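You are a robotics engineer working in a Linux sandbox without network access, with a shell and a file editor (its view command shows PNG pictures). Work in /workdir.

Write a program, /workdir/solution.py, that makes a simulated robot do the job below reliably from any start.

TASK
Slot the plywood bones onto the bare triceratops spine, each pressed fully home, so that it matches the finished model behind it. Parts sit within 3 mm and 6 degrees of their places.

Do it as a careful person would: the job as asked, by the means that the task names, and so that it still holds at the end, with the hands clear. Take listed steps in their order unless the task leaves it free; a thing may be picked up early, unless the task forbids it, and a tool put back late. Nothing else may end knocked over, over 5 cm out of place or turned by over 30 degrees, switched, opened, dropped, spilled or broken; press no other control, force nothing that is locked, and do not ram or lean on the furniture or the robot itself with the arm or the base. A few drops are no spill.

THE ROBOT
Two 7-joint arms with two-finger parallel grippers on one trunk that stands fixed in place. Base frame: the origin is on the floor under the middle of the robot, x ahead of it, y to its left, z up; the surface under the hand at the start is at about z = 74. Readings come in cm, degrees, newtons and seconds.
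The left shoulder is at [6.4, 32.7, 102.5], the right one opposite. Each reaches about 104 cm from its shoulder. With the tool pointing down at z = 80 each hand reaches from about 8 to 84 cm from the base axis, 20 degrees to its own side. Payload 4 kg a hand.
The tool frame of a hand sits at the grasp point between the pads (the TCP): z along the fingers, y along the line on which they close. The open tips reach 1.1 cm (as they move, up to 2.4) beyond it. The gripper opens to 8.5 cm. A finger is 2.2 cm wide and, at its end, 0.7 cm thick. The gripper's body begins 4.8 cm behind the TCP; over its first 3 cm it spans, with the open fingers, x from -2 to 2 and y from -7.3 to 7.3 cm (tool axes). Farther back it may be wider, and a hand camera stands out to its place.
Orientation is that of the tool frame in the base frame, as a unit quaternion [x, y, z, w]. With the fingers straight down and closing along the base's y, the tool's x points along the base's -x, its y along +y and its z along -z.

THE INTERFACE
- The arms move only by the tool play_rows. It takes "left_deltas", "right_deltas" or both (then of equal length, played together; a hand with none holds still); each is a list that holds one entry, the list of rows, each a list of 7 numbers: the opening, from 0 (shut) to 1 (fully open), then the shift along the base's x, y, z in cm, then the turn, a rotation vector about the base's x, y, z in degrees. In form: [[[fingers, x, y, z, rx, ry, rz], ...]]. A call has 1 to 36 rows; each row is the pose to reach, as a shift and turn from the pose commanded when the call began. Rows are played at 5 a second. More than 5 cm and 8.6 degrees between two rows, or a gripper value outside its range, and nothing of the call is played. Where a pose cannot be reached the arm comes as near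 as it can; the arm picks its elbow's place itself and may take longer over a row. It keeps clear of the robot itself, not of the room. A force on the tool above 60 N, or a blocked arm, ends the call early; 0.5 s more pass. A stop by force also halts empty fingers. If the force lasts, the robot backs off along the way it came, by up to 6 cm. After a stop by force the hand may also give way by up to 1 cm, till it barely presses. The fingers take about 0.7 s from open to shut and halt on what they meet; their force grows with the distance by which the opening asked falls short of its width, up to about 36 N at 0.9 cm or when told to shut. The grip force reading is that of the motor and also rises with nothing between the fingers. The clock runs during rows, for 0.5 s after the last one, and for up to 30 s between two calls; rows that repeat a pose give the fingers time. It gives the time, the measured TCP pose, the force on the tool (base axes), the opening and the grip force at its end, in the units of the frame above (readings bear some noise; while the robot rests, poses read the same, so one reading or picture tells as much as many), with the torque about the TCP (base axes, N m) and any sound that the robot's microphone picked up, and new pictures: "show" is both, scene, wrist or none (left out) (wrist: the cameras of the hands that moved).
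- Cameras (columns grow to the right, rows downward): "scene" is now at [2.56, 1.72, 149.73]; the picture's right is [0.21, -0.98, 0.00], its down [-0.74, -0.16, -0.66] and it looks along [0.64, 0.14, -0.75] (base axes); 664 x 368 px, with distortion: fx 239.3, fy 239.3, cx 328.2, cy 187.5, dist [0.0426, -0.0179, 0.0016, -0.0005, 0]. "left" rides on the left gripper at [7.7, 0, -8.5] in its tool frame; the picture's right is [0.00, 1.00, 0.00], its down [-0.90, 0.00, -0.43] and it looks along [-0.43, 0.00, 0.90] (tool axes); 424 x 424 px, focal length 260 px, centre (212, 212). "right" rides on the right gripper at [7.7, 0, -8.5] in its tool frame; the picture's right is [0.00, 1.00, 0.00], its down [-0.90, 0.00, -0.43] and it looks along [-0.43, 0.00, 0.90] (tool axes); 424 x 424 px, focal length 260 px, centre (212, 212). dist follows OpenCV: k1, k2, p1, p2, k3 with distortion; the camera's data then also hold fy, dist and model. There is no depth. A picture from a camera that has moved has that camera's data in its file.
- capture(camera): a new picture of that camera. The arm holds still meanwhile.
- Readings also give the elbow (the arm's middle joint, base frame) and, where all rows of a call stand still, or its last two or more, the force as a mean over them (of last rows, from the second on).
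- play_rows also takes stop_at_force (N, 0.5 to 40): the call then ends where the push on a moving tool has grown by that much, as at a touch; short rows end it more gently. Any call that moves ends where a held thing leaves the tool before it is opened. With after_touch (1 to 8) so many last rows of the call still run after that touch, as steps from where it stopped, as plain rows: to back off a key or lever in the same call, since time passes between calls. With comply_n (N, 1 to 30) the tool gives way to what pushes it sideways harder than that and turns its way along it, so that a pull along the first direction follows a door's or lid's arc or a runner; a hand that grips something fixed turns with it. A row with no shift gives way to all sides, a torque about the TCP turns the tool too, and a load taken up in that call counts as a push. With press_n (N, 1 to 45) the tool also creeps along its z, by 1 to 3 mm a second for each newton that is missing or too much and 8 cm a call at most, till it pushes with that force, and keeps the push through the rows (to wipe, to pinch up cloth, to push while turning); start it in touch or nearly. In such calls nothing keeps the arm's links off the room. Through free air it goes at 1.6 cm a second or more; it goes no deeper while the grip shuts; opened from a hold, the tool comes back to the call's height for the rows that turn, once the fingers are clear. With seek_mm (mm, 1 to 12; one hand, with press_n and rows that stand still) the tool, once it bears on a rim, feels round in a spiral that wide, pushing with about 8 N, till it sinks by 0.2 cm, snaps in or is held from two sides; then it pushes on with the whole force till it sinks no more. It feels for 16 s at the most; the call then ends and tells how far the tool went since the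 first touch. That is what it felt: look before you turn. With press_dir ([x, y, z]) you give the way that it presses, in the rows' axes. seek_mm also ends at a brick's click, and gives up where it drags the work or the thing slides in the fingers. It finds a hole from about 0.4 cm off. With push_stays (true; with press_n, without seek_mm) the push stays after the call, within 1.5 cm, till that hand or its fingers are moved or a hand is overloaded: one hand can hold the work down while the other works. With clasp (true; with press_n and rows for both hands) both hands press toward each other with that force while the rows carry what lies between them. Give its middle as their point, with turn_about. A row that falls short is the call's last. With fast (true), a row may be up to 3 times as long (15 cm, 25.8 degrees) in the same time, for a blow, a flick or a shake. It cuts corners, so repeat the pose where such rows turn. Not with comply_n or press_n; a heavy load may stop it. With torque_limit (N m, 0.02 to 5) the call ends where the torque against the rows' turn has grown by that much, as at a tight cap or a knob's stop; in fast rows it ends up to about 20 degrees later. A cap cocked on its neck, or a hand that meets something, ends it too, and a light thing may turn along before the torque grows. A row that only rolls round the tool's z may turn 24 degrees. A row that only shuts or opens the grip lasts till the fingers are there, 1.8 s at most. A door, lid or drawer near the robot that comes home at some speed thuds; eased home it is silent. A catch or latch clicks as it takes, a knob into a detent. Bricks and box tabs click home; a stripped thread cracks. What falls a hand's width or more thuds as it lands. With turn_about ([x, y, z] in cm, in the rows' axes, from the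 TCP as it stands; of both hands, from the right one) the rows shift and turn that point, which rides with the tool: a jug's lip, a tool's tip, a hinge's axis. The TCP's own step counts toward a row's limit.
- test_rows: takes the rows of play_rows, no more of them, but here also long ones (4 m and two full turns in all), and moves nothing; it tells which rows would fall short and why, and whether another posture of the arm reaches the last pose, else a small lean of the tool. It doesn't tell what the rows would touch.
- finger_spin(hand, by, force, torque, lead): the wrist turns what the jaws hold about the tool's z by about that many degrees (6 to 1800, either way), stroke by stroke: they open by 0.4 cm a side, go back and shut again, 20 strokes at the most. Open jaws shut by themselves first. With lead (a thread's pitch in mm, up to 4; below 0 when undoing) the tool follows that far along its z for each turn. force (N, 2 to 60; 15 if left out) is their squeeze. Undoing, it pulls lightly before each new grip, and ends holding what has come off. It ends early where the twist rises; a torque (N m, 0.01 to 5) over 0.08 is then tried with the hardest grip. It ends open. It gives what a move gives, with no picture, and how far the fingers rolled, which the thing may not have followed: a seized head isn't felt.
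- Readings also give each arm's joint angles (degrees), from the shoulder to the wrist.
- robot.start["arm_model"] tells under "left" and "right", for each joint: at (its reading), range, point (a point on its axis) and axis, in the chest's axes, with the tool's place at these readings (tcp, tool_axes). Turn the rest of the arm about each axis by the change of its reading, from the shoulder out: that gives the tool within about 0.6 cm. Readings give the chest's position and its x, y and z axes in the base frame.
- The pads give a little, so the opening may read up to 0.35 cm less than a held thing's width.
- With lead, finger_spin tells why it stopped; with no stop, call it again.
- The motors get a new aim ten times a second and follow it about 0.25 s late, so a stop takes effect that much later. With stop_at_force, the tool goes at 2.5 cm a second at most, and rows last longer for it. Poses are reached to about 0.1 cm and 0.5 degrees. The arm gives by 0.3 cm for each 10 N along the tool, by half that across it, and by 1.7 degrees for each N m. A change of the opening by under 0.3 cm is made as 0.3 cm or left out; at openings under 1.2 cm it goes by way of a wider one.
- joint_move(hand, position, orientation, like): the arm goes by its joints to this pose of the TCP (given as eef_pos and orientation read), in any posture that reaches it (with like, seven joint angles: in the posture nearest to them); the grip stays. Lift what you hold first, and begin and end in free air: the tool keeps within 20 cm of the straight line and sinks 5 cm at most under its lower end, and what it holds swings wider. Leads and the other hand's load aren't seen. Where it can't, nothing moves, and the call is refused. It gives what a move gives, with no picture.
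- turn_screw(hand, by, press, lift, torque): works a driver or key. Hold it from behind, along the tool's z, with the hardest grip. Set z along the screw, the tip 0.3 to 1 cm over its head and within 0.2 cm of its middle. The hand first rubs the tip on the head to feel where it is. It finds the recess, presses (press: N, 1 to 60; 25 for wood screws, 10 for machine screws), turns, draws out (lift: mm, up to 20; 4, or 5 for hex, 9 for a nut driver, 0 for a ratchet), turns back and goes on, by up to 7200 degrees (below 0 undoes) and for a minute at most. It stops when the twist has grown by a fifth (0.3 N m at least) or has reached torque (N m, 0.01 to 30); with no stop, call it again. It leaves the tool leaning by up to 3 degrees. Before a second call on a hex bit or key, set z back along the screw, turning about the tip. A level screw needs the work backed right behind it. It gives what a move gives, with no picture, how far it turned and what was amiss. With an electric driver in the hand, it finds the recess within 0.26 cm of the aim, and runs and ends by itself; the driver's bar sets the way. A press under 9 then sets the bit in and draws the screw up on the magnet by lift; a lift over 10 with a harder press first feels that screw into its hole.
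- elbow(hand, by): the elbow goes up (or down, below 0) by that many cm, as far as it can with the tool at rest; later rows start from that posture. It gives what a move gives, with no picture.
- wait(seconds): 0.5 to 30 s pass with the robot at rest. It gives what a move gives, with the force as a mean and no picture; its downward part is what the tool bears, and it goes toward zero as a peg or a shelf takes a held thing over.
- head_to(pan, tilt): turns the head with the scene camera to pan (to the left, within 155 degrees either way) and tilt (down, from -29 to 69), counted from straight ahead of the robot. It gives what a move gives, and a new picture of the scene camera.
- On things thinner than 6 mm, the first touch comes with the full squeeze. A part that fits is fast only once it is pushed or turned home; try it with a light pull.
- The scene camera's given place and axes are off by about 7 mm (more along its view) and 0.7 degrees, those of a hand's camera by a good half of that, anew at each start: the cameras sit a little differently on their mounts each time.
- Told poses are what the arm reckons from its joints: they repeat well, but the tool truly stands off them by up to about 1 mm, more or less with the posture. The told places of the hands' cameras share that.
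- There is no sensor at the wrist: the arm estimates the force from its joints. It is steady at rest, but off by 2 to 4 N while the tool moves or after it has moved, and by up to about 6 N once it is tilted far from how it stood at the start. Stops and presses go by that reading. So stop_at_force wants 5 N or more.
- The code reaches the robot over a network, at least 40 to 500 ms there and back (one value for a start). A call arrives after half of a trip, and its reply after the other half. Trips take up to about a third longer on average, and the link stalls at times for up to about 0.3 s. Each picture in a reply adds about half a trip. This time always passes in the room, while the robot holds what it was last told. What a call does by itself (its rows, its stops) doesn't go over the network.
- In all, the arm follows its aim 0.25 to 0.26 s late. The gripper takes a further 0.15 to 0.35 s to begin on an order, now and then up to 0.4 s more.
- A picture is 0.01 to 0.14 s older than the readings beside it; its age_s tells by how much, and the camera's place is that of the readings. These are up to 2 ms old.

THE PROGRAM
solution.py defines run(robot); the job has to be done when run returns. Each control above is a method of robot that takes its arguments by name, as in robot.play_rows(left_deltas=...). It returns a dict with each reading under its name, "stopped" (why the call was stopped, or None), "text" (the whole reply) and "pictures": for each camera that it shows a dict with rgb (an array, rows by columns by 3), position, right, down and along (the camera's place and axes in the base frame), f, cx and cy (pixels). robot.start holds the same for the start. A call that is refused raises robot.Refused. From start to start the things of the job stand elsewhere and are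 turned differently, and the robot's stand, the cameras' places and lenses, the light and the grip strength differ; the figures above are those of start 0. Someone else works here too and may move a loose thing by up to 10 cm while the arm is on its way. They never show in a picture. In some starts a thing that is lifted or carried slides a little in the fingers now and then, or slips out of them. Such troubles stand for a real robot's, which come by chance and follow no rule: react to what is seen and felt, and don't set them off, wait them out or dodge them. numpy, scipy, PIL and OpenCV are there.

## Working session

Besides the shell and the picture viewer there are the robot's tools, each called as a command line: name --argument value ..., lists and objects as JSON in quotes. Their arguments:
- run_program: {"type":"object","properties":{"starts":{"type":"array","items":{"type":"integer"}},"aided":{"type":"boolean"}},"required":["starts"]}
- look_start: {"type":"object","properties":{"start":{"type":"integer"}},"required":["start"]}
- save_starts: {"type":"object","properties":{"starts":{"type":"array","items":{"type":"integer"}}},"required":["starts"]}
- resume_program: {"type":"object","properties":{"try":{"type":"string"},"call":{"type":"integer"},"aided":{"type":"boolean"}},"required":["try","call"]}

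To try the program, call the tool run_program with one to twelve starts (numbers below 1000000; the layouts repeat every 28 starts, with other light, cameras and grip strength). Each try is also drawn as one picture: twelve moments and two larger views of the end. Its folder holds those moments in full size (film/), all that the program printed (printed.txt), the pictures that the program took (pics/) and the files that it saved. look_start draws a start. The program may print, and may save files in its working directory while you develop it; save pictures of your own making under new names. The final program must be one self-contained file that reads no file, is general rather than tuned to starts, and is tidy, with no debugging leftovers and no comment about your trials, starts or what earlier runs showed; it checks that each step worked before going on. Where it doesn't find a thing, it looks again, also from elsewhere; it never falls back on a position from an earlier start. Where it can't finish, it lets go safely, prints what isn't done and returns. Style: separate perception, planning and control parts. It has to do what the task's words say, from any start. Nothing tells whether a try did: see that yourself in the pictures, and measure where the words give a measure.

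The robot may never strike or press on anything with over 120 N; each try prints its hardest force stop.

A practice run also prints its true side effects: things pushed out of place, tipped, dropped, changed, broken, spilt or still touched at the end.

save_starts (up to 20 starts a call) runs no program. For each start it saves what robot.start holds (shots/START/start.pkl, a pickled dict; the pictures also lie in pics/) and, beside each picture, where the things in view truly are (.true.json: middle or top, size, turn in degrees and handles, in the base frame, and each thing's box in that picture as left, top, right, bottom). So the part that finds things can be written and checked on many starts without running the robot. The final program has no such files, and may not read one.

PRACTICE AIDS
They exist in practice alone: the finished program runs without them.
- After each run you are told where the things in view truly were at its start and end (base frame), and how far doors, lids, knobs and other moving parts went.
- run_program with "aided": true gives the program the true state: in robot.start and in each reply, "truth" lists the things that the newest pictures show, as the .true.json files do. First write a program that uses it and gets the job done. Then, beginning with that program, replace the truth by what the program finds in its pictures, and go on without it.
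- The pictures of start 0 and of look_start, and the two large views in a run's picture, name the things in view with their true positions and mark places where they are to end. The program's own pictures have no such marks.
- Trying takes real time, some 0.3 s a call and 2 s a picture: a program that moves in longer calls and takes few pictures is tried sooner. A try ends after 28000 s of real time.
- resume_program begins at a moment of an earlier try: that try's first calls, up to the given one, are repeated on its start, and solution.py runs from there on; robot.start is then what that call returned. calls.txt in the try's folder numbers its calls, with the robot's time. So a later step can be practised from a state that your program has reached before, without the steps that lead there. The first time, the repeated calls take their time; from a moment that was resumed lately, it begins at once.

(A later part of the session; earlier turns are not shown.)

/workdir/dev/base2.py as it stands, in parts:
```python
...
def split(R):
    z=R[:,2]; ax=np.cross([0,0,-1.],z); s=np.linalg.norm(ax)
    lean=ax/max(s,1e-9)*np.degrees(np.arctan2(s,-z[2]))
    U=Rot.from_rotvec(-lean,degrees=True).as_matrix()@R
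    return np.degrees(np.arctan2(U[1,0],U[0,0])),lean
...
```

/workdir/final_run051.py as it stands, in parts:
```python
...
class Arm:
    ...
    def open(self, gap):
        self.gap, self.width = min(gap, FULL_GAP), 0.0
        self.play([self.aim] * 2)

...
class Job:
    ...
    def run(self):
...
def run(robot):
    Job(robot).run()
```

run_program --starts '[249,250,251,252,253,254,255,256,257,258,259,260]'

```text
start 249: the program ran to its end; ended at 651 s after 238 calls; force stops 0; side effects: none; picture: runs/051_start249/film.png
truly, at the start (base frame, cm): dinosaur spine middle [48.3, -6.2, 80.8], turned 174.0 degrees; middle rib middle [57.1, 23.1, 78.1], turned -161.0 degrees; long rib middle [61.0, 25.1, 78.9], turned -161.0 degrees; short rib middle [52.9, 21.6, 77.4], turned -161.0 degrees; brown hip bone middle [64.1, 16.1, 77.3], turned -161.0 degrees; green hind leg middle [56.7, -32.4, 79.6], turned -90.0 degrees; green hind leg middle [56.8, -40.4, 79.6], turned -90.0 degrees; yellow shoulder bone middle [59.9, 14.7, 77.3], turned -161.0 degrees; blue foreleg middle [51.7, -32.5, 79.3], turned -90.0 degrees; blue foreleg middle [51.8, -40.5, 79.3], turned -90.0 degrees; orange frill middle [55.9, 12.8, 77.7], turned -161.0 degrees; bone holder middle [58.6, 18.5, 74.9], turned -71.0 degrees; leg holder middle [54.3, -36.4, 74.9], turned -90.0 degrees
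truly, at the end (base frame, cm): dinosaur spine middle [48.3, -6.2, 80.8], turned 174.0 degrees; middle rib middle [51.9, -6.6, 85.4], turned 174.0 degrees; long rib middle [49.1, -6.3, 84.6], turned 174.0 degrees; short rib middle [46.3, -6.0, 85.8], turned 174.0 degrees; brown hip bone middle [54.6, -6.9, 86.1], turned 174.0 degrees; green hind leg middle [55.1, -10.4, 81.8], turned 174.0 degrees; green hind leg middle [55.9, -3.5, 81.8], turned 174.0 degrees; yellow shoulder bone middle [43.5, -5.7, 85.6], turned 174.0 degrees; blue foreleg middle [42.2, -9.1, 81.4], turned 174.0 degrees; blue foreleg middle [42.9, -2.1, 81.4], turned 174.0 degrees; orange frill middle [40.1, -5.3, 86.1], turned 174.0 degrees; leg holder middle [54.1, -36.4, 74.9], turned -90.0 degrees

start 250: the program ran to its end; ended at 808 s after 288 calls; force stops 0; side effects: none; picture: runs/051_start250/film.png
truly, at the start (base frame, cm): dinosaur spine middle [69.4, 3.7, 80.8], turned -153.0 degrees; middle rib middle [50.3, 35.9, 78.1], turned -143.0 degrees; long rib middle [53.4, 39.1, 78.9], turned -143.0 degrees; short rib middle [46.8, 33.2, 77.4], turned -143.0 degrees; brown hip bone middle [59.1, 31.4, 77.3], turned -143.0 degrees; green hind leg middle [63.6, -22.5, 79.6], turned -59.0 degrees; green hind leg middle [67.7, -29.3, 79.6], turned -59.0 degrees; yellow shoulder bone middle [55.6, 28.8, 77.3], turned -143.0 degrees; blue foreleg middle [59.3, -25.0, 79.3], turned -59.0 degrees; blue foreleg middle [63.4, -31.9, 79.3], turned -59.0 degrees; orange frill middle [52.4, 25.8, 77.7], turned -143.0 degrees; bone holder middle [53.2, 32.0, 74.9], turned -53.0 degrees; leg holder middle [63.5, -27.2, 74.9], turned -59.0 degrees
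truly, at the end (base frame, cm): dinosaur spine middle [66.1, 1.8, 80.8], turned -153.0 degrees; middle rib middle [69.3, 3.4, 85.4], turned -153.0 degrees; long rib middle [66.8, 2.1, 84.6], turned -153.0 degrees; short rib middle [64.3, 0.8, 85.8], turned -154.0 degrees; brown hip bone middle [71.8, 4.6, 86.1], turned -154.0 degrees; green hind leg middle [74.1, 1.9, 81.8], turned -154.0 degrees; green hind leg middle [71.0, 8.2, 81.8], turned -154.0 degrees; yellow shoulder bone middle [61.8, -0.4, 85.6], turned -153.0 degrees; blue foreleg middle [62.5, -4.0, 81.4], turned -153.0 degrees; blue foreleg middle [59.4, 2.3, 81.4], turned -153.0 degrees; orange frill middle [58.8, -1.9, 86.1], turned -153.0 degrees; bone holder middle [53.1, 31.9, 74.9], turned -54.0 degrees

start 251: the program ran to its end; ended at 784 s after 298 calls; force stops 0; side effects: none; picture: runs/051_start251/film.png
truly, at the start (base frame, cm): dinosaur spine middle [68.5, 3.4, 80.8], turned 35.0 degrees; middle rib middle [67.1, 42.8, 78.1], turned -152.0 degrees; long rib middle [70.7, 45.5, 78.9], turned -152.0 degrees; short rib middle [63.2, 40.8, 77.4], turned -152.0 degrees; brown hip bone middle [75.1, 37.1, 77.3], turned -152.0 degrees; green hind leg middle [68.5, -25.9, 79.6], turned -93.0 degrees; green hind leg middle [68.1, -33.9, 79.6], turned -93.0 degrees; yellow shoulder bone middle [71.2, 35.1, 77.3], turned -152.0 degrees; blue foreleg middle [63.5, -25.7, 79.3], turned -93.0 degrees; blue foreleg middle [63.1, -33.7, 79.3], turned -93.0 degrees; orange frill middle [67.6, 32.6, 77.7], turned -152.0 degrees; leg holder middle [65.8, -29.8, 74.9], turned -93.0 degrees
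truly, at the end (base frame, cm): dinosaur spine middle [65.3, 1.8, 80.8], turned 35.0 degrees; middle rib middle [62.4, -0.2, 85.4], turned -145.0 degrees; long rib middle [64.7, 1.4, 84.6], turned -145.0 degrees; short rib middle [67.0, 3.0, 85.8], turned -145.0 degrees; brown hip bone middle [60.1, -1.9, 86.1], turned -145.0 degrees; green hind leg middle [61.4, -5.2, 81.8], turned 35.0 degrees; green hind leg middle [57.4, 0.5, 81.8], turned 35.0 degrees; yellow shoulder bone middle [69.3, 4.6, 85.6], turned -145.0 degrees; blue foreleg middle [72.1, 2.3, 81.4], turned 35.0 degrees; blue foreleg middle [68.0, 8.0, 81.4], turned 35.0 degrees; orange frill middle [72.0, 6.6, 86.1], turned -145.0 degrees
short rib: the piece slipped out of the left hand

start 252: the program ran to its end; ended at 706 s after 260 calls; force stops 0; side effects: none; picture: runs/051_start252/film.png
truly, at the start (base frame, cm): dinosaur spine middle [68.0, 10.4, 80.8], turned -164.0 degrees; middle rib middle [66.2, 39.8, 78.1], turned 160.0 degrees; long rib middle [70.5, 38.9, 78.9], turned 160.0 degrees; short rib middle [62.0, 41.3, 77.4], turned 160.0 degrees; brown hip bone middle [67.2, 30.0, 77.3], turned 160.0 degrees; green hind leg middle [64.5, -10.8, 79.6], turned -94.0 degrees; green hind leg middle [64.0, -18.8, 79.6], turned -94.0 degrees; yellow shoulder bone middle [63.1, 31.5, 77.3], turned 160.0 degrees; blue foreleg middle [59.6, -10.4, 79.3], turned -94.0 degrees; blue foreleg middle [59.0, -18.4, 79.3], turned -94.0 degrees; orange frill middle [58.8, 32.5, 77.7], turned 160.0 degrees; leg holder middle [61.8, -14.6, 74.9], turned -94.0 degrees; bone holder middle [64.5, 35.2, 74.9], turned -110.0 degrees
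truly, at the end (base frame, cm): dinosaur spine middle [64.2, 10.5, 80.8], turned -164.0 degrees; middle rib middle [67.6, 11.5, 85.4], turned 16.0 degrees; long rib middle [64.9, 10.7, 84.6], turned 16.0 degrees; short rib middle [62.2, 9.9, 85.8], turned 16.0 degrees; brown hip bone middle [70.3, 12.3, 86.1], turned 16.0 degrees; green hind leg middle [70.1, 15.9, 81.8], turned -164.0 degrees; green hind leg middle [72.0, 9.1, 81.8], turned -164.0 degrees; yellow shoulder bone middle [59.5, 9.2, 85.6], turned 16.0 degrees; blue foreleg middle [57.6, 12.3, 81.4], turned -164.0 degrees; blue foreleg middle [59.5, 5.5, 81.4], turned -164.0 degrees; orange frill middle [56.2, 8.2, 86.1], turned 16.0 degrees

start 253: the program ran to its end; ended at 686 s after 246 calls; force stops 0; side effects: none; picture: runs/051_start253/film.png
truly, at the start (base frame, cm): dinosaur spine middle [57.8, -3.2, 80.8], turned 2.0 degrees; middle rib middle [49.8, 25.5, 78.1], turned -147.0 degrees; long rib middle [53.2, 28.5, 78.9], turned -147.0 degrees; short rib middle [46.2, 23.1, 77.4], turned -147.0 degrees; brown hip bone middle [58.3, 20.5, 77.3], turned -147.0 degrees; green hind leg middle [71.4, -29.4, 79.6], turned -64.0 degrees; green hind leg middle [74.9, -36.7, 79.6], turned -64.0 degrees; yellow shoulder bone middle [54.6, 18.1, 77.3], turned -147.0 degrees; blue foreleg middle [66.9, -31.6, 79.3], turned -64.0 degrees; blue foreleg middle [70.4, -38.8, 79.3], turned -64.0 degrees; orange frill middle [51.2, 15.3, 77.7], turned -147.0 degrees; bone holder middle [52.5, 21.5, 74.9], turned -57.0 degrees
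truly, at the end (base frame, cm): dinosaur spine middle [57.8, -3.2, 80.8], turned 2.0 degrees; middle rib middle [54.2, -3.4, 85.4], turned -178.0 degrees; long rib middle [57.0, -3.2, 84.6], turned -177.0 degrees; short rib middle [59.8, -3.1, 85.8], turned -177.0 degrees; brown hip bone middle [51.4, -3.5, 86.1], turned -178.0 degrees; green hind leg middle [50.4, 0.0, 81.8], turned 2.0 degrees; green hind leg middle [50.7, -7.0, 81.8], turned 2.0 degrees; yellow shoulder bone middle [62.6, -3.0, 85.6], turned -177.0 degrees; blue foreleg middle [63.7, -6.5, 81.4], turned 3.0 degrees; blue foreleg middle [63.4, 0.5, 81.4], turned 3.0 degrees; orange frill middle [66.0, -2.9, 86.1], turned -177.0 degrees

start 254: the program ran to its end; ended at 744 s after 260 calls; force stops 0; side effects: none; picture: runs/051_start254/film.png
truly, at the start (base frame, cm): dinosaur spine middle [59.0, -4.0, 80.8], turned -178.0 degrees; middle rib middle [69.0, 39.1, 78.1], turned 160.0 degrees; long rib middle [73.4, 38.3, 78.9], turned 160.0 degrees; short rib middle [64.9, 40.6, 77.4], turned 160.0 degrees; brown hip bone middle [70.2, 29.4, 77.3], turned 160.0 degrees; green hind leg middle [67.7, -28.4, 79.6], turned -113.0 degrees; green hind leg middle [64.5, -35.7, 79.6], turned -113.0 degrees; yellow shoulder bone middle [66.0, 30.8, 77.3], turned 160.0 degrees; blue foreleg middle [63.1, -26.4, 79.3], turned -113.0 degrees; blue foreleg middle [59.9, -33.8, 79.3], turned -113.0 degrees; orange frill middle [61.7, 31.9, 77.7], turned 160.0 degrees; leg holder middle [63.8, -31.0, 74.9], turned -113.0 degrees; bone holder middle [67.4, 34.6, 74.9], turned -110.0 degrees
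truly, at the end (base frame, cm): dinosaur spine middle [59.0, -4.0, 80.8], turned -178.0 degrees; middle rib middle [62.6, -3.8, 85.4], turned 2.0 degrees; long rib middle [59.8, -3.9, 84.6], turned 3.0 degrees; short rib middle [57.0, -4.0, 85.8], turned 2.0 degrees; brown hip bone middle [65.4, -3.7, 86.1], turned 2.0 degrees; green hind leg middle [66.1, -0.2, 81.8], turned -177.0 degrees; green hind leg middle [66.4, -7.2, 81.8], turned -178.0 degrees; yellow shoulder bone middle [54.2, -4.2, 85.6], turned 2.0 degrees; blue foreleg middle [53.1, -0.7, 81.4], turned -178.0 degrees; blue foreleg middle [53.4, -7.7, 81.4], turned -178.0 degrees; orange frill middle [50.8, -4.3, 86.1], turned 2.0 degrees

start 255: the program ran to its end; ended at 686 s after 258 calls; force stops 0; side effects: none; picture: runs/051_start255/film.png
truly, at the start (base frame, cm): dinosaur spine middle [61.2, -5.6, 80.8], turned -64.0 degrees; middle rib middle [59.6, 28.3, 78.1], turned -171.0 degrees; long rib middle [63.8, 29.7, 78.9], turned -171.0 degrees; short rib middle [55.3, 27.6, 77.4], turned -171.0 degrees; brown hip bone middle [65.3, 20.3, 77.3], turned -171.0 degrees; green hind leg middle [57.6, -32.8, 79.6], turned -101.0 degrees; green hind leg middle [56.1, -40.6, 79.6], turned -101.0 degrees; yellow shoulder bone middle [60.9, 19.6, 77.3], turned -171.0 degrees; blue foreleg middle [52.7, -31.8, 79.3], turned -101.0 degrees; blue foreleg middle [51.2, -39.7, 79.3], turned -101.0 degrees; orange frill middle [56.7, 18.5, 77.7], turned -171.0 degrees; leg holder middle [54.4, -36.2, 74.9], turned -101.0 degrees; bone holder middle [60.3, 23.6, 74.9], turned -81.0 degrees
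truly, at the end (base frame, cm): dinosaur spine middle [61.2, -5.7, 80.8], turned -64.0 degrees; middle rib middle [59.7, -2.5, 85.4], turned -64.0 degrees; long rib middle [60.9, -5.0, 84.6], turned -63.0 degrees; short rib middle [62.2, -7.5, 85.8], turned -63.0 degrees; brown hip bone middle [58.4, 0.0, 86.1], turned -64.0 degrees; green hind leg middle [54.9, -0.7, 81.8], turned -64.0 degrees; green hind leg middle [61.2, 2.4, 81.8], turned -64.0 degrees; yellow shoulder bone middle [63.4, -10.0, 85.6], turned -63.0 degrees; blue foreleg middle [60.7, -12.4, 81.4], turned -63.0 degrees; blue foreleg middle [66.9, -9.3, 81.4], turned -63.0 degrees; orange frill middle [64.9, -13.1, 86.1], turned 116.0 degrees; leg holder middle [54.4, -36.2, 74.9], turned -101.0 degrees
shoulder bone: the piece slipped out of the left hand

start 256: the program ran to its end; ended at 676 s after 251 calls; force stops 0; side effects: none; picture: runs/051_start256/film.png
truly, at the start (base frame, cm): dinosaur spine middle [64.6, -10.3, 80.8], turned 12.0 degrees; middle rib middle [55.8, 24.3, 78.1], turned 140.0 degrees; long rib middle [59.6, 22.1, 78.9], turned 140.0 degrees; short rib middle [52.4, 27.1, 77.4], turned 140.0 degrees; brown hip bone middle [53.6, 14.8, 77.3], turned 140.0 degrees; green hind leg middle [60.4, -31.5, 79.6], turned -82.0 degrees; green hind leg middle [61.5, -39.4, 79.6], turned -82.0 degrees; yellow shoulder bone middle [50.2, 17.6, 77.3], turned 140.0 degrees; blue foreleg middle [55.4, -32.2, 79.3], turned -82.0 degrees; blue foreleg middle [56.6, -40.1, 79.3], turned -82.0 degrees; orange frill middle [46.5, 20.0, 77.7], turned 140.0 degrees; leg holder middle [58.5, -35.8, 74.9], turned -82.0 degrees; bone holder middle [52.7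, 20.6, 74.9], turned -130.0 degrees
truly, at the end (base frame, cm): dinosaur spine middle [64.6, -10.3, 80.8], turned 12.0 degrees; middle rib middle [61.2, -11.1, 85.4], turned 11.0 degrees; long rib middle [63.9, -10.5, 84.6], turned 12.0 degrees; short rib middle [66.6, -9.9, 85.8], turned -168.0 degrees; brown hip bone middle [58.4, -11.6, 86.1], turned 12.0 degrees; green hind leg middle [58.3, -15.2, 81.8], turned 12.0 degrees; green hind leg middle [56.9, -8.4, 81.8], turned 12.0 degrees; yellow shoulder bone middle [69.4, -9.3, 85.6], turned -168.0 degrees; blue foreleg middle [71.0, -12.6, 81.4], turned 12.0 degrees; blue foreleg middle [69.6, -5.7, 81.4], turned 12.0 degrees; orange frill middle [72.7, -8.6, 86.1], turned 12.0 degrees; leg holder middle [58.5, -35.8, 74.9], turned -82.0 degrees

start 257: the program ran to its end; ended at 633 s after 236 calls; force stops 0; side effects: none; picture: runs/051_start257/film.png
truly, at the start (base frame, cm): dinosaur spine middle [50.4, 17.3, 80.8], turned 157.0 degrees; middle rib middle [46.1, 46.9, 78.1], turned -154.0 degrees; long rib middle [49.8, 49.4, 78.9], turned -154.0 degrees; short rib middle [42.1, 44.9, 77.4], turned -154.0 degrees; brown hip bone middle [53.9, 40.9, 77.3], turned -154.0 degrees; green hind leg middle [51.4, -20.4, 79.6], turned -125.0 degrees; green hind leg middle [46.8, -27.0, 79.6], turned -125.0 degrees; yellow shoulder bone middle [49.9, 38.9, 77.3], turned -154.0 degrees; blue foreleg middle [47.3, -17.5, 79.3], turned -125.0 degrees; blue foreleg middle [42.8, -24.1, 79.3], turned -125.0 degrees; orange frill middle [46.2, 36.6, 77.7], turned -154.0 degrees; bone holder middle [48.2, 42.5, 74.9], turned -64.0 degrees; leg holder middle [47.1, -22.2, 74.9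], turned -125.0 degrees
truly, at the end (base frame, cm): dinosaur spine middle [50.4, 17.3, 80.8], turned 157.0 degrees; middle rib middle [53.7, 16.0, 85.4], turned 157.0 degrees; long rib middle [51.1, 17.1, 84.6], turned 157.0 degrees; short rib middle [48.5, 18.1, 85.8], turned 158.0 degrees; brown hip bone middle [56.3, 14.9, 86.1], turned 157.0 degrees; green hind leg middle [58.4, 17.8, 81.8], turned 158.0 degrees; green hind leg middle [55.7, 11.3, 81.8], turned 158.0 degrees; yellow shoulder bone middle [46.0, 19.2, 85.6], turned 158.0 degrees; blue foreleg middle [46.4, 22.8, 81.4], turned 158.0 degrees; blue foreleg middle [43.7, 16.3, 81.4], turned 157.0 degrees; orange frill middle [42.8, 20.5, 86.1], turned 158.0 degrees; bone holder middle [48.1, 42.5, 74.9], turned -64.0 degrees; leg holder middle [47.1, -22.2, 74.9], turned -125.0 degrees

start 258: the program ran to its end; ended at 668 s after 249 calls; force stops 0; side effects: none; picture: runs/051_start258/film.png
truly, at the start (base frame, cm): dinosaur spine middle [58.1, 5.7, 80.8], turned -105.0 degrees; middle rib middle [65.7, 39.5, 78.1], turned 152.0 degrees; long rib middle [69.9, 38.1, 78.9], turned 152.0 degrees; short rib middle [61.8, 41.6, 77.4], turned 152.0 degrees; brown hip bone middle [65.5, 29.7, 77.3], turned 152.0 degrees; green hind leg middle [67.3, -21.8, 79.6], turned -61.0 degrees; green hind leg middle [71.2, -28.9, 79.6], turned -61.0 degrees; yellow shoulder bone middle [61.6, 31.7, 77.3], turned 152.0 degrees; blue foreleg middle [62.9, -24.2, 79.3], turned -61.0 degrees; blue foreleg middle [66.8, -31.3, 79.3], turned -61.0 degrees; orange frill middle [57.4, 33.4, 77.7], turned 152.0 degrees; leg holder middle [67.0, -26.5, 74.9], turned -61.0 degrees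; bone holder middle [63.4, 35.3, 74.9], turned -118.0 degrees
truly, at the end (base frame, cm): dinosaur spine middle [58.1, 5.7, 80.8], turned -105.0 degrees; middle rib middle [59.1, 9.2, 85.4], turned 75.0 degrees; long rib middle [58.3, 6.5, 84.6], turned 75.0 degrees; short rib middle [57.6, 3.8, 85.8], turned 75.0 degrees; brown hip bone middle [59.8, 11.9, 86.1], turned 75.0 degrees; green hind leg middle [63.4, 11.8, 81.8], turned -105.0 degrees; green hind leg middle [56.6, 13.6, 81.8], turned -105.0 degrees; yellow shoulder bone middle [56.9, 1.1, 85.6], turned 75.0 degrees; blue foreleg middle [60.0, -0.8, 81.4], turned -105.0 degrees; blue foreleg middle [53.3, 1.1, 81.4], turned -105.0 degrees; orange frill middle [56.0, -2.2, 86.1], turned 75.0 degrees; bone holder middle [63.3, 35.3, 74.9], turned -118.0 degrees

start 259: the program ran to its end; ended at 683 s after 251 calls; force stops 0; side effects: none; picture: runs/051_start259/film.png
truly, at the start (base frame, cm): dinosaur spine middle [63.2, -2.4, 80.8], turned 39.0 degrees; middle rib middle [68.1, 34.8, 78.1], turned 173.0 degrees; long rib middle [72.6, 35.0, 78.9], turned 173.0 degrees; short rib middle [63.8, 35.3, 77.4], turned 173.0 degrees; brown hip bone middle [71.4, 25.5, 77.3], turned 173.0 degrees; green hind leg middle [72.6, -29.3, 79.6], turned -91.0 degrees; green hind leg middle [72.4, -37.3, 79.6], turned -91.0 degrees; yellow shoulder bone middle [67.1, 26.0, 77.3], turned 173.0 degrees; blue foreleg middle [67.6, -29.2, 79.3], turned -91.0 degrees; blue foreleg middle [67.4, -37.2, 79.3], turned -91.0 degrees; orange frill middle [62.6, 26.1, 77.7], turned 173.0 degrees; leg holder middle [70.0, -33.2, 74.9], turned -91.0 degrees; bone holder middle [67.5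, 30.0, 74.9], turned -97.0 degrees
truly, at the end (base frame, cm): dinosaur spine middle [63.3, -2.4, 80.8], turned 39.0 degrees; middle rib middle [60.5, -4.6, 85.4], turned 39.0 degrees; long rib middle [62.7, -2.9, 84.6], turned 39.0 degrees; short rib middle [64.9, -1.1, 85.8], turned 38.0 degrees; brown hip bone middle [58.3, -6.4, 86.1], turned -141.0 degrees; green hind leg middle [59.8, -9.7, 81.8], turned 39.0 degrees; green hind leg middle [55.5, -4.2, 81.8], turned 39.0 degrees; yellow shoulder bone middle [67.0, 0.6, 85.6], turned 39.0 degrees; blue foreleg middle [70.0, -1.5, 81.4], turned 39.0 degrees; blue foreleg middle [65.6, 3.9, 81.4], turned 39.0 degrees; orange frill middle [69.7, 2.8, 86.1], turned 39.0 degrees

start 260: the program ran to its end; ended at 785 s after 275 calls; force stops 0; side effects: none; picture: runs/051_start260/film.png
truly, at the start (base frame, cm): dinosaur spine middle [55.7, -0.7, 80.8], turned -159.0 degrees; middle rib middle [61.0, 33.8, 78.1], turned 170.0 degrees; long rib middle [65.5, 33.8, 78.9], turned 170.0 degrees; short rib middle [56.7, 34.5, 77.4], turned 170.0 degrees; brown hip bone middle [63.9, 24.4, 77.3], turned 170.0 degrees; green hind leg middle [70.4, -19.0, 79.6], turned -86.0 degrees; green hind leg middle [71.0, -26.9, 79.6], turned -86.0 degrees; yellow shoulder bone middle [59.6, 25.1, 77.3], turned 170.0 degrees; blue foreleg middle [65.4, -19.3, 79.3], turned -86.0 degrees; blue foreleg middle [66.0, -27.3, 79.3], turned -86.0 degrees; orange frill middle [55.2, 25.4, 77.7], turned 170.0 degrees; leg holder middle [68.2, -23.1, 74.9], turned -86.0 degrees; bone holder middle [60.2, 29.1, 74.9], turned -100.0 degrees; finished model middle [90.5, -0.2, 90.6], turned -115.0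 degrees
truly, at the end (base frame, cm): dinosaur spine middle [55.7, -0.7, 80.8], turned -159.0 degrees; middle rib middle [59.0, 0.6, 85.4], turned 21.0 degrees; long rib middle [56.4, -0.4, 84.6], turned -159.0 degrees; short rib middle [53.8, -1.4, 85.8], turned 21.0 degrees; brown hip bone middle [61.6, 1.6, 86.1], turned -159.0 degrees; green hind leg middle [61.2, 5.2, 81.8], turned -159.0 degrees; green hind leg middle [63.7, -1.4, 81.8], turned -159.0 degrees; yellow shoulder bone middle [51.2, -2.4, 85.6], turned -159.0 degrees; blue foreleg middle [49.1, 0.5, 81.4], turned -159.0 degrees; blue foreleg middle [51.6, -6.0, 81.4], turned -159.0 degrees; orange frill middle [48.0, -3.6, 86.1], turned -159.0 degrees
foreleg: the grasp does not suit its seat
```

```bash
cd /workdir && cat dev/check.py && cat > dev/end051.txt <<'EOF'
249: 48.3 -6.2 80.8 174; 51.9 -6.6 85.4 174; 49.1 -6.3 84.6 174; 46.3 -6.0 85.8 174; 54.6 -6.9 86.1 174; 55.1 -10.4 81.8 174; 55.9 -3.5 81.8 174; 43.5 -5.7 85.6 174; 42.2 -9.1 81.4 174; 42.9 -2.1 81.4 174; 40.1 -5.3 86.1 174
250: 66.1 1.8 80.8 -153; 69.3 3.4 85.4 -153; 66.8 2.1 84.6 -153; 64.3 0.8 85.8 -154; 71.8 4.6 86.1 -154; 74.1 1.9 81.8 -154; 71.0 8.2 81.8 -154; 61.8 -0.4 85.6 -153; 62.5 -4.0 81.4 -153; 59.4 2.3 81.4 -153; 58.8 -1.9 86.1 -153
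251: 65.3 1.8 80.8 35; 62.4 -0.2 85.4 -145; 64.7 1.4 84.6 -145; 67.0 3.0 85.8 -145; 60.1 -1.9 86.1 -145; 61.4 -5.2 81.8 35; 57.4 0.5 81.8 35; 69.3 4.6 85.6 -145; 72.1 2.3 81.4 35; 68.0 8.0 81.4 35; 72.0 6.6 86.1 -145
252: 64.2 10.5 80.8 -164; 67.6 11.5 85.4 16; 64.9 10.7 84.6 16; 62.2 9.9 85.8 16; 70.3 12.3 86.1 16; 70.1 15.9 81.8 -164; 72.0 9.1 81.8 -164; 59.5 9.2 85.6 16; 57.6 12.3 81.4 -164; 59.5 5.5 81.4 -164; 56.2 8.2 86.1 16
253: 57.8 -3.2 80.8 2; 54.2 -3.4 85.4 -178; 57.0 -3.2 84.6 -177; 59.8 -3.1 85.8 -177; 51.4 -3.5 86.1 -178; 50.4 0.0 81.8 2; 50.7 -7.0 81.8 2; 62.6 -3.0 85.6 -177; 63.7 -6.5 81.4 3; 63.4 0.5 81.4 3; 66.0 -2.9 86.1 -177
254: 59.0 -4.0 80.8 -178; 62.6 -3.8 85.4 2; 59.8 -3.9 84.6 3; 57.0 -4.0 85.8 2; 65.4 -3.7 86.1 2; 66.1 -0.2 81.8 -177; 66.4 -7.2 81.8 -178; 54.2 -4.2 85.6 2; 53.1 -0.7 81.4 -178; 53.4 -7.7 81.4 -178; 50.8 -4.3 86.1 2
255: 61.2 -5.7 80.8 -64; 59.7 -2.5 85.4 -64; 60.9 -5.0 84.6 -63; 62.2 -7.5 85.8 -63; 58.4 0.0 86.1 -64; 54.9 -0.7 81.8 -64; 61.2 2.4 81.8 -64; 63.4 -10.0 85.6 -63; 60.7 -12.4 81.4 -63; 66.9 -9.3 81.4 -63; 64.9 -13.1 86.1 116
256: 64.6 -10.3 80.8 12; 61.2 -11.1 85.4 11; 63.9 -10.5 84.6 12; 66.6 -9.9 85.8 -168; 58.4 -11.6 86.1 12; 58.3 -15.2 81.8 12; 56.9 -8.4 81.8 12; 69.4 -9.3 85.6 -168; 71.0 -12.6 81.4 12; 69.6 -5.7 81.4 12; 72.7 -8.6 86.1 12
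257: 50.4 17.3 80.8 157; 53.7 16.0 85.4 157; 51.1 17.1 84.6 157; 48.5 18.1 85.8 158; 56.3 14.9 86.1 157; 58.4 17.8 81.8 158; 55.7 11.3 81.8 158; 46.0 19.2 85.6 158; 46.4 22.8 81.4 158; 43.7 16.3 81.4 157; 42.8 20.5 86.1 158
258: 58.1 5.7 80.8 -105; 59.1 9.2 85.4 75; 58.3 6.5 84.6 75; 57.6 3.8 85.8 75; 59.8 11.9 86.1 75; 63.4 11.8 81.8 -105; 56.6 13.6 81.8 -105; 56.9 1.1 85.6 75; 60.0 -0.8 81.4 -105; 53.3 1.1 81.4 -105; 56.0 -2.2 86.1 75
259: 63.3 -2.4 80.8 39; 60.5 -4.6 85.4 39; 62.7 -2.9 84.6 39; 64.9 -1.1 85.8 38; 58.3 -6.4 86.1 -141; 59.8 -9.7 81.8 39; 55.5 -4.2 81.8 39; 67.0 0.6 85.6 39; 70.0 -1.5 81.4 39; 65.6 3.9 81.4 39; 69.7 2.8 86.1 39
260: 55.7 -0.7 80.8 -159; 59.0 0.6 85.4 21; 56.4 -0.4 84.6 -159; 53.8 -1.4 85.8 21; 61.6 1.6 86.1 -159; 61.2 5.2 81.8 -159; 63.7 -1.4 81.8 -159; 51.2 -2.4 85.6 -159; 49.1 0.5 81.4 -159; 51.6 -6.0 81.4 -159; 48.0 -3.6 86.1 -159
EOF
python3 dev/check.py dev/end051.txt
```

```text
"""End poses as told after each run: spine, mid, long, short, hip, hind, hind, shoulder, fore, fore, frill (x y z yaw)."""
import sys, numpy as np
WANT = {  # in the spine's frame (x from its middle, |y|, z)
 'mid':(-3.555,0,85.4),'long':(-0.755,0,84.6),'short':(2.045,0,85.8),'hip':(-6.355,0,86.1),'hind':(-7.26,3.5,81.8),
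 'shoulder':(4.845,0,85.6),'fore':(5.775,3.5,81.4),'frill':(8.245,0,86.1)}
NAMES=['mid','long','short','hip','hind','hind','shoulder','fore','fore','frill']
for line in open(sys.argv[1]):
    start,rest=line.split(':'); v=np.array(rest.replace(';',' ').split(),float).reshape(11,4)
    a=np.radians(v[0,3]); R=np.array([[np.cos(a),np.sin(a)],[-np.sin(a),np.cos(a)]])
    errs,angs,sides=[],[],{}
    for n,p in zip(NAMES,v[1:]):
        xy=R@(p[:2]-v[0,:2]); w=WANT[n]
        errs.append(np.linalg.norm([xy[0]-w[0],abs(xy[1])-w[1],p[2]-w[2]]))
        per=360 if n in('hind','fore') else 180
        angs.append(abs((p[3]-v[0,3]+per/2)%per-per/2)); sides.setdefault(n,[]).append(np.sign(xy[1]))
    print(start,'worst %.1f mm (%s), %d deg'%(10*max(errs),NAMES[int(np.argmax(errs))],max(angs)),'legs on both sides',sum(sides['hind'])==0==sum(sides['fore']))
249 worst 0.7 mm (mid), 0 deg legs on both sides True
250 worst 1.0 mm (hind), 1 deg legs on both sides True
251 worst 0.9 mm (frill), 0 deg legs on both sides True
252 worst 1.5 mm (hind), 0 deg legs on both sides True
253 worst 0.9 mm (hip), 1 deg legs on both sides True
254 worst 0.9 mm (hip), 1 deg legs on both sides True
255 worst 1.2 mm (fore), 1 deg legs on both sides True
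256 worst 1.3 mm (hind), 1 deg legs on both sides True
257 worst 1.3 mm (hind), 1 deg legs on both sides True
258 worst 1.0 mm (fore), 0 deg legs on both sides True
259 worst 0.8 mm (shoulder), 1 deg legs on both sides True
260 worst 0.5 mm (frill), 0 deg legs on both sides True
```

View /workdir/runs/051_start260/film.png

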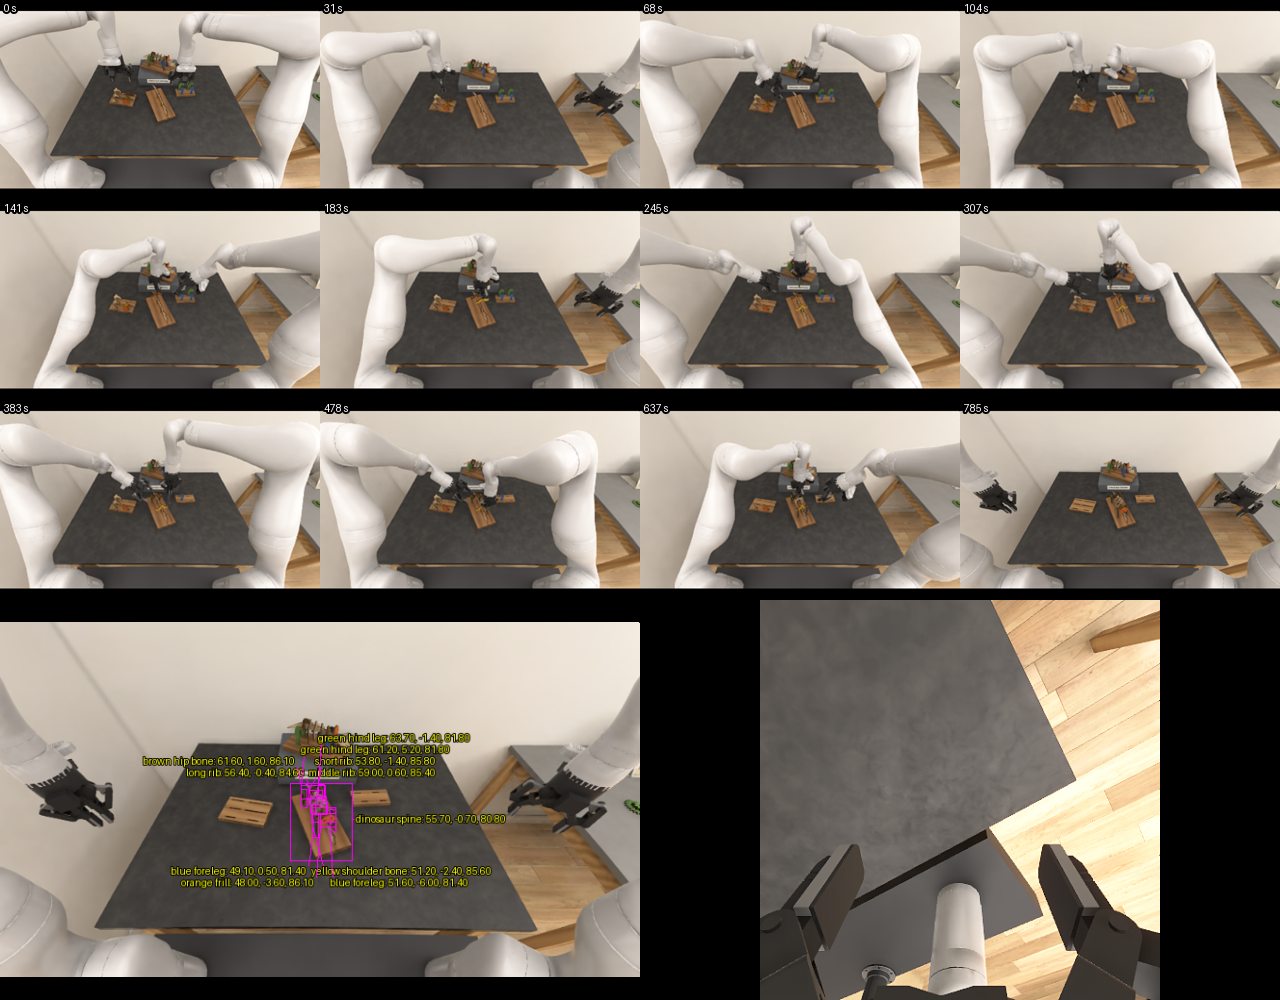

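```bash
cd /workdir && python3 - <<'EOF'
import cv2,glob,numpy as np
ims=[]
for s in range(249,261):
    f=sorted(f for f in glob.glob(f'runs/051_start{s}/pics/*.png') if 'scene' not in f)[-1]
    im=cv2.imread(f); cv2.putText(im,str(s),(5,22),0,0.7,(0,255,255),2); ims.append(im)
cv2.imwrite('v/ends.png',np.vstack([np.hstack(ims[i:i+4]) for i in range(0,12,4)]))
EOF
for s in 251 255 260; do echo $s; awk '{printf "%s:%s ", $1, substr($4,1,1)}' runs/051_start$s/calls.txt | tr ' ' '\n' | grep -v ':p' | tr '\n' ' '; echo; done
```

```text
251
1:j 3:j 4:h 6:c 8:c 10:c 12:c 14:c 16:c 18:c 20:c 24:c 28:c 37:c 39:c 46:c 47:c 49:c 50:c 59:c 61:c 68:c 69:c 71:c 72:c 80:c 82:c 90:c 91:c 93:c 94:c 102:c 104:c 111:c 112:c 114:c 115:c 123:c 125:c 133:c 134:c 136:c 137:c 145:c 147:c 154:c 155:c 157:c 158:c 167:c 169:c 177:c 178:c 180:c 181:c 188:c 190:c 197:c 198:c 200:c 201:c 209:c 211:c 220:c 223:c 226:c 235:c 237:c 239:c 248:c 250:c 252:c 261:c 262:c 264:c 265:c 274:c 276:c 283:c 284:c 286:c 287:c 296:c 
255
1:j 2:j 3:h 5:c 7:c 9:c 11:c 13:c 15:c 19:c 21:c 24:c 26:c 35:c 36:c 38:c 39:c 47:c 49:c 59:c 62:c 65:c 74:c 75:c 77:c 78:c 85:c 88:c 96:c 97:c 99:c 100:c 108:c 110:c 117:c 118:c 120:c 121:c 129:c 132:c 139:c 140:c 142:c 143:c 150:c 152:c 159:c 160:c 162:c 163:c 170:c 172:c 180:c 181:c 183:c 184:c 192:c 194:c 201:c 202:c 204:c 205:c 212:c 214:c 221:c 222:c 224:c 225:c 234:c 238:c 245:c 246:c 248:c 249:c 256:c 
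260
1:j 3:j 4:h 6:c 8:c 10:c 13:c 15:c 17:c 19:c 21:c 25:c 27:c 36:c 37:c 39:c 40:c 47:c 49:c 57:c 58:c 60:c 61:c 68:c 71:c 79:c 80:c 82:c 83:c 91:c 93:c 101:c 102:c 104:c 105:c 113:c 115:c 122:c 123:c 127:e 129:c 131:c 133:c 142:c 144:c 146:c 155:c 156:c 158:c 159:c 166:c 168:c 175:c 176:c 178:c 179:c 187:c 189:c 197:c 198:c 200:c 201:c 209:c 211:c 218:c 219:c 221:c 222:c 230:c 232:c 239:c 240:c 242:c 243:c 250:c 252:c 260:c 261:c 263:c 264:c 272:c 275:j 
```

View /workdir/v/ends.png

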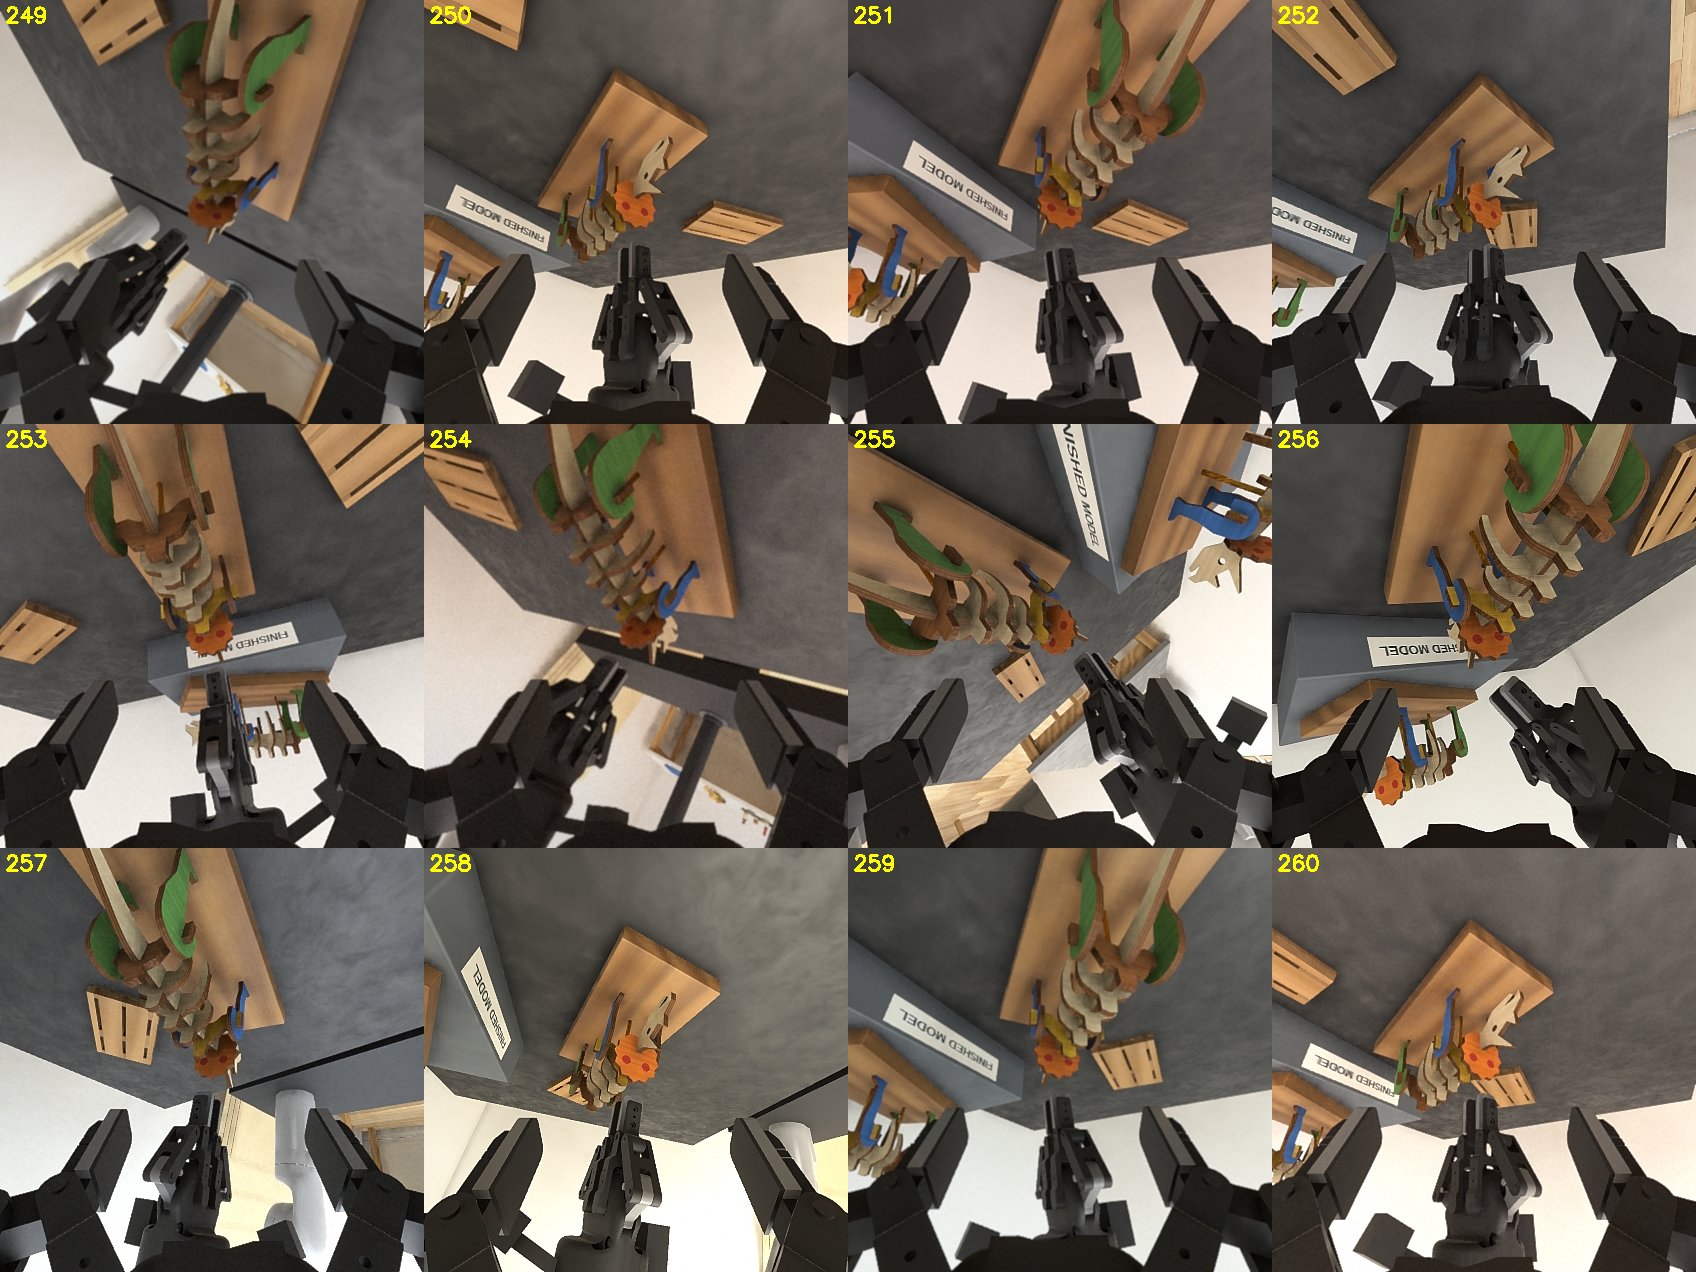

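```bash
cd /workdir && python3 - <<'EOF'
import cv2,glob,numpy as np
def caps(run,ns):
    calls=[int(l.split()[0]) for l in open(f'runs/{run}/calls.txt') if l.split()[0].isdigit() and l.split()[-1]=='capture']
    pics=sorted(f for f in glob.glob(f'runs/{run}/pics/*.png') if 'scene' not in f and '/000_' not in f)
    out=[]
    for n,f in zip(calls,pics):
        if n in ns:
            im=cv2.imread(f); cv2.putText(im,f"{run[-3:]} #{n} {f.split('_')[-1][0]}",(5,22),0,0.7,(0,255,255),2); out.append(im)
    return np.hstack(out)
cv2.imwrite('v/o.png',np.vstack([caps('051_start251',(211,220,223,226)),caps('051_start255',(49,59,62,65)),caps('051_start260',(122,123,129,131))]))
EOF
```

```text
(no output)
```

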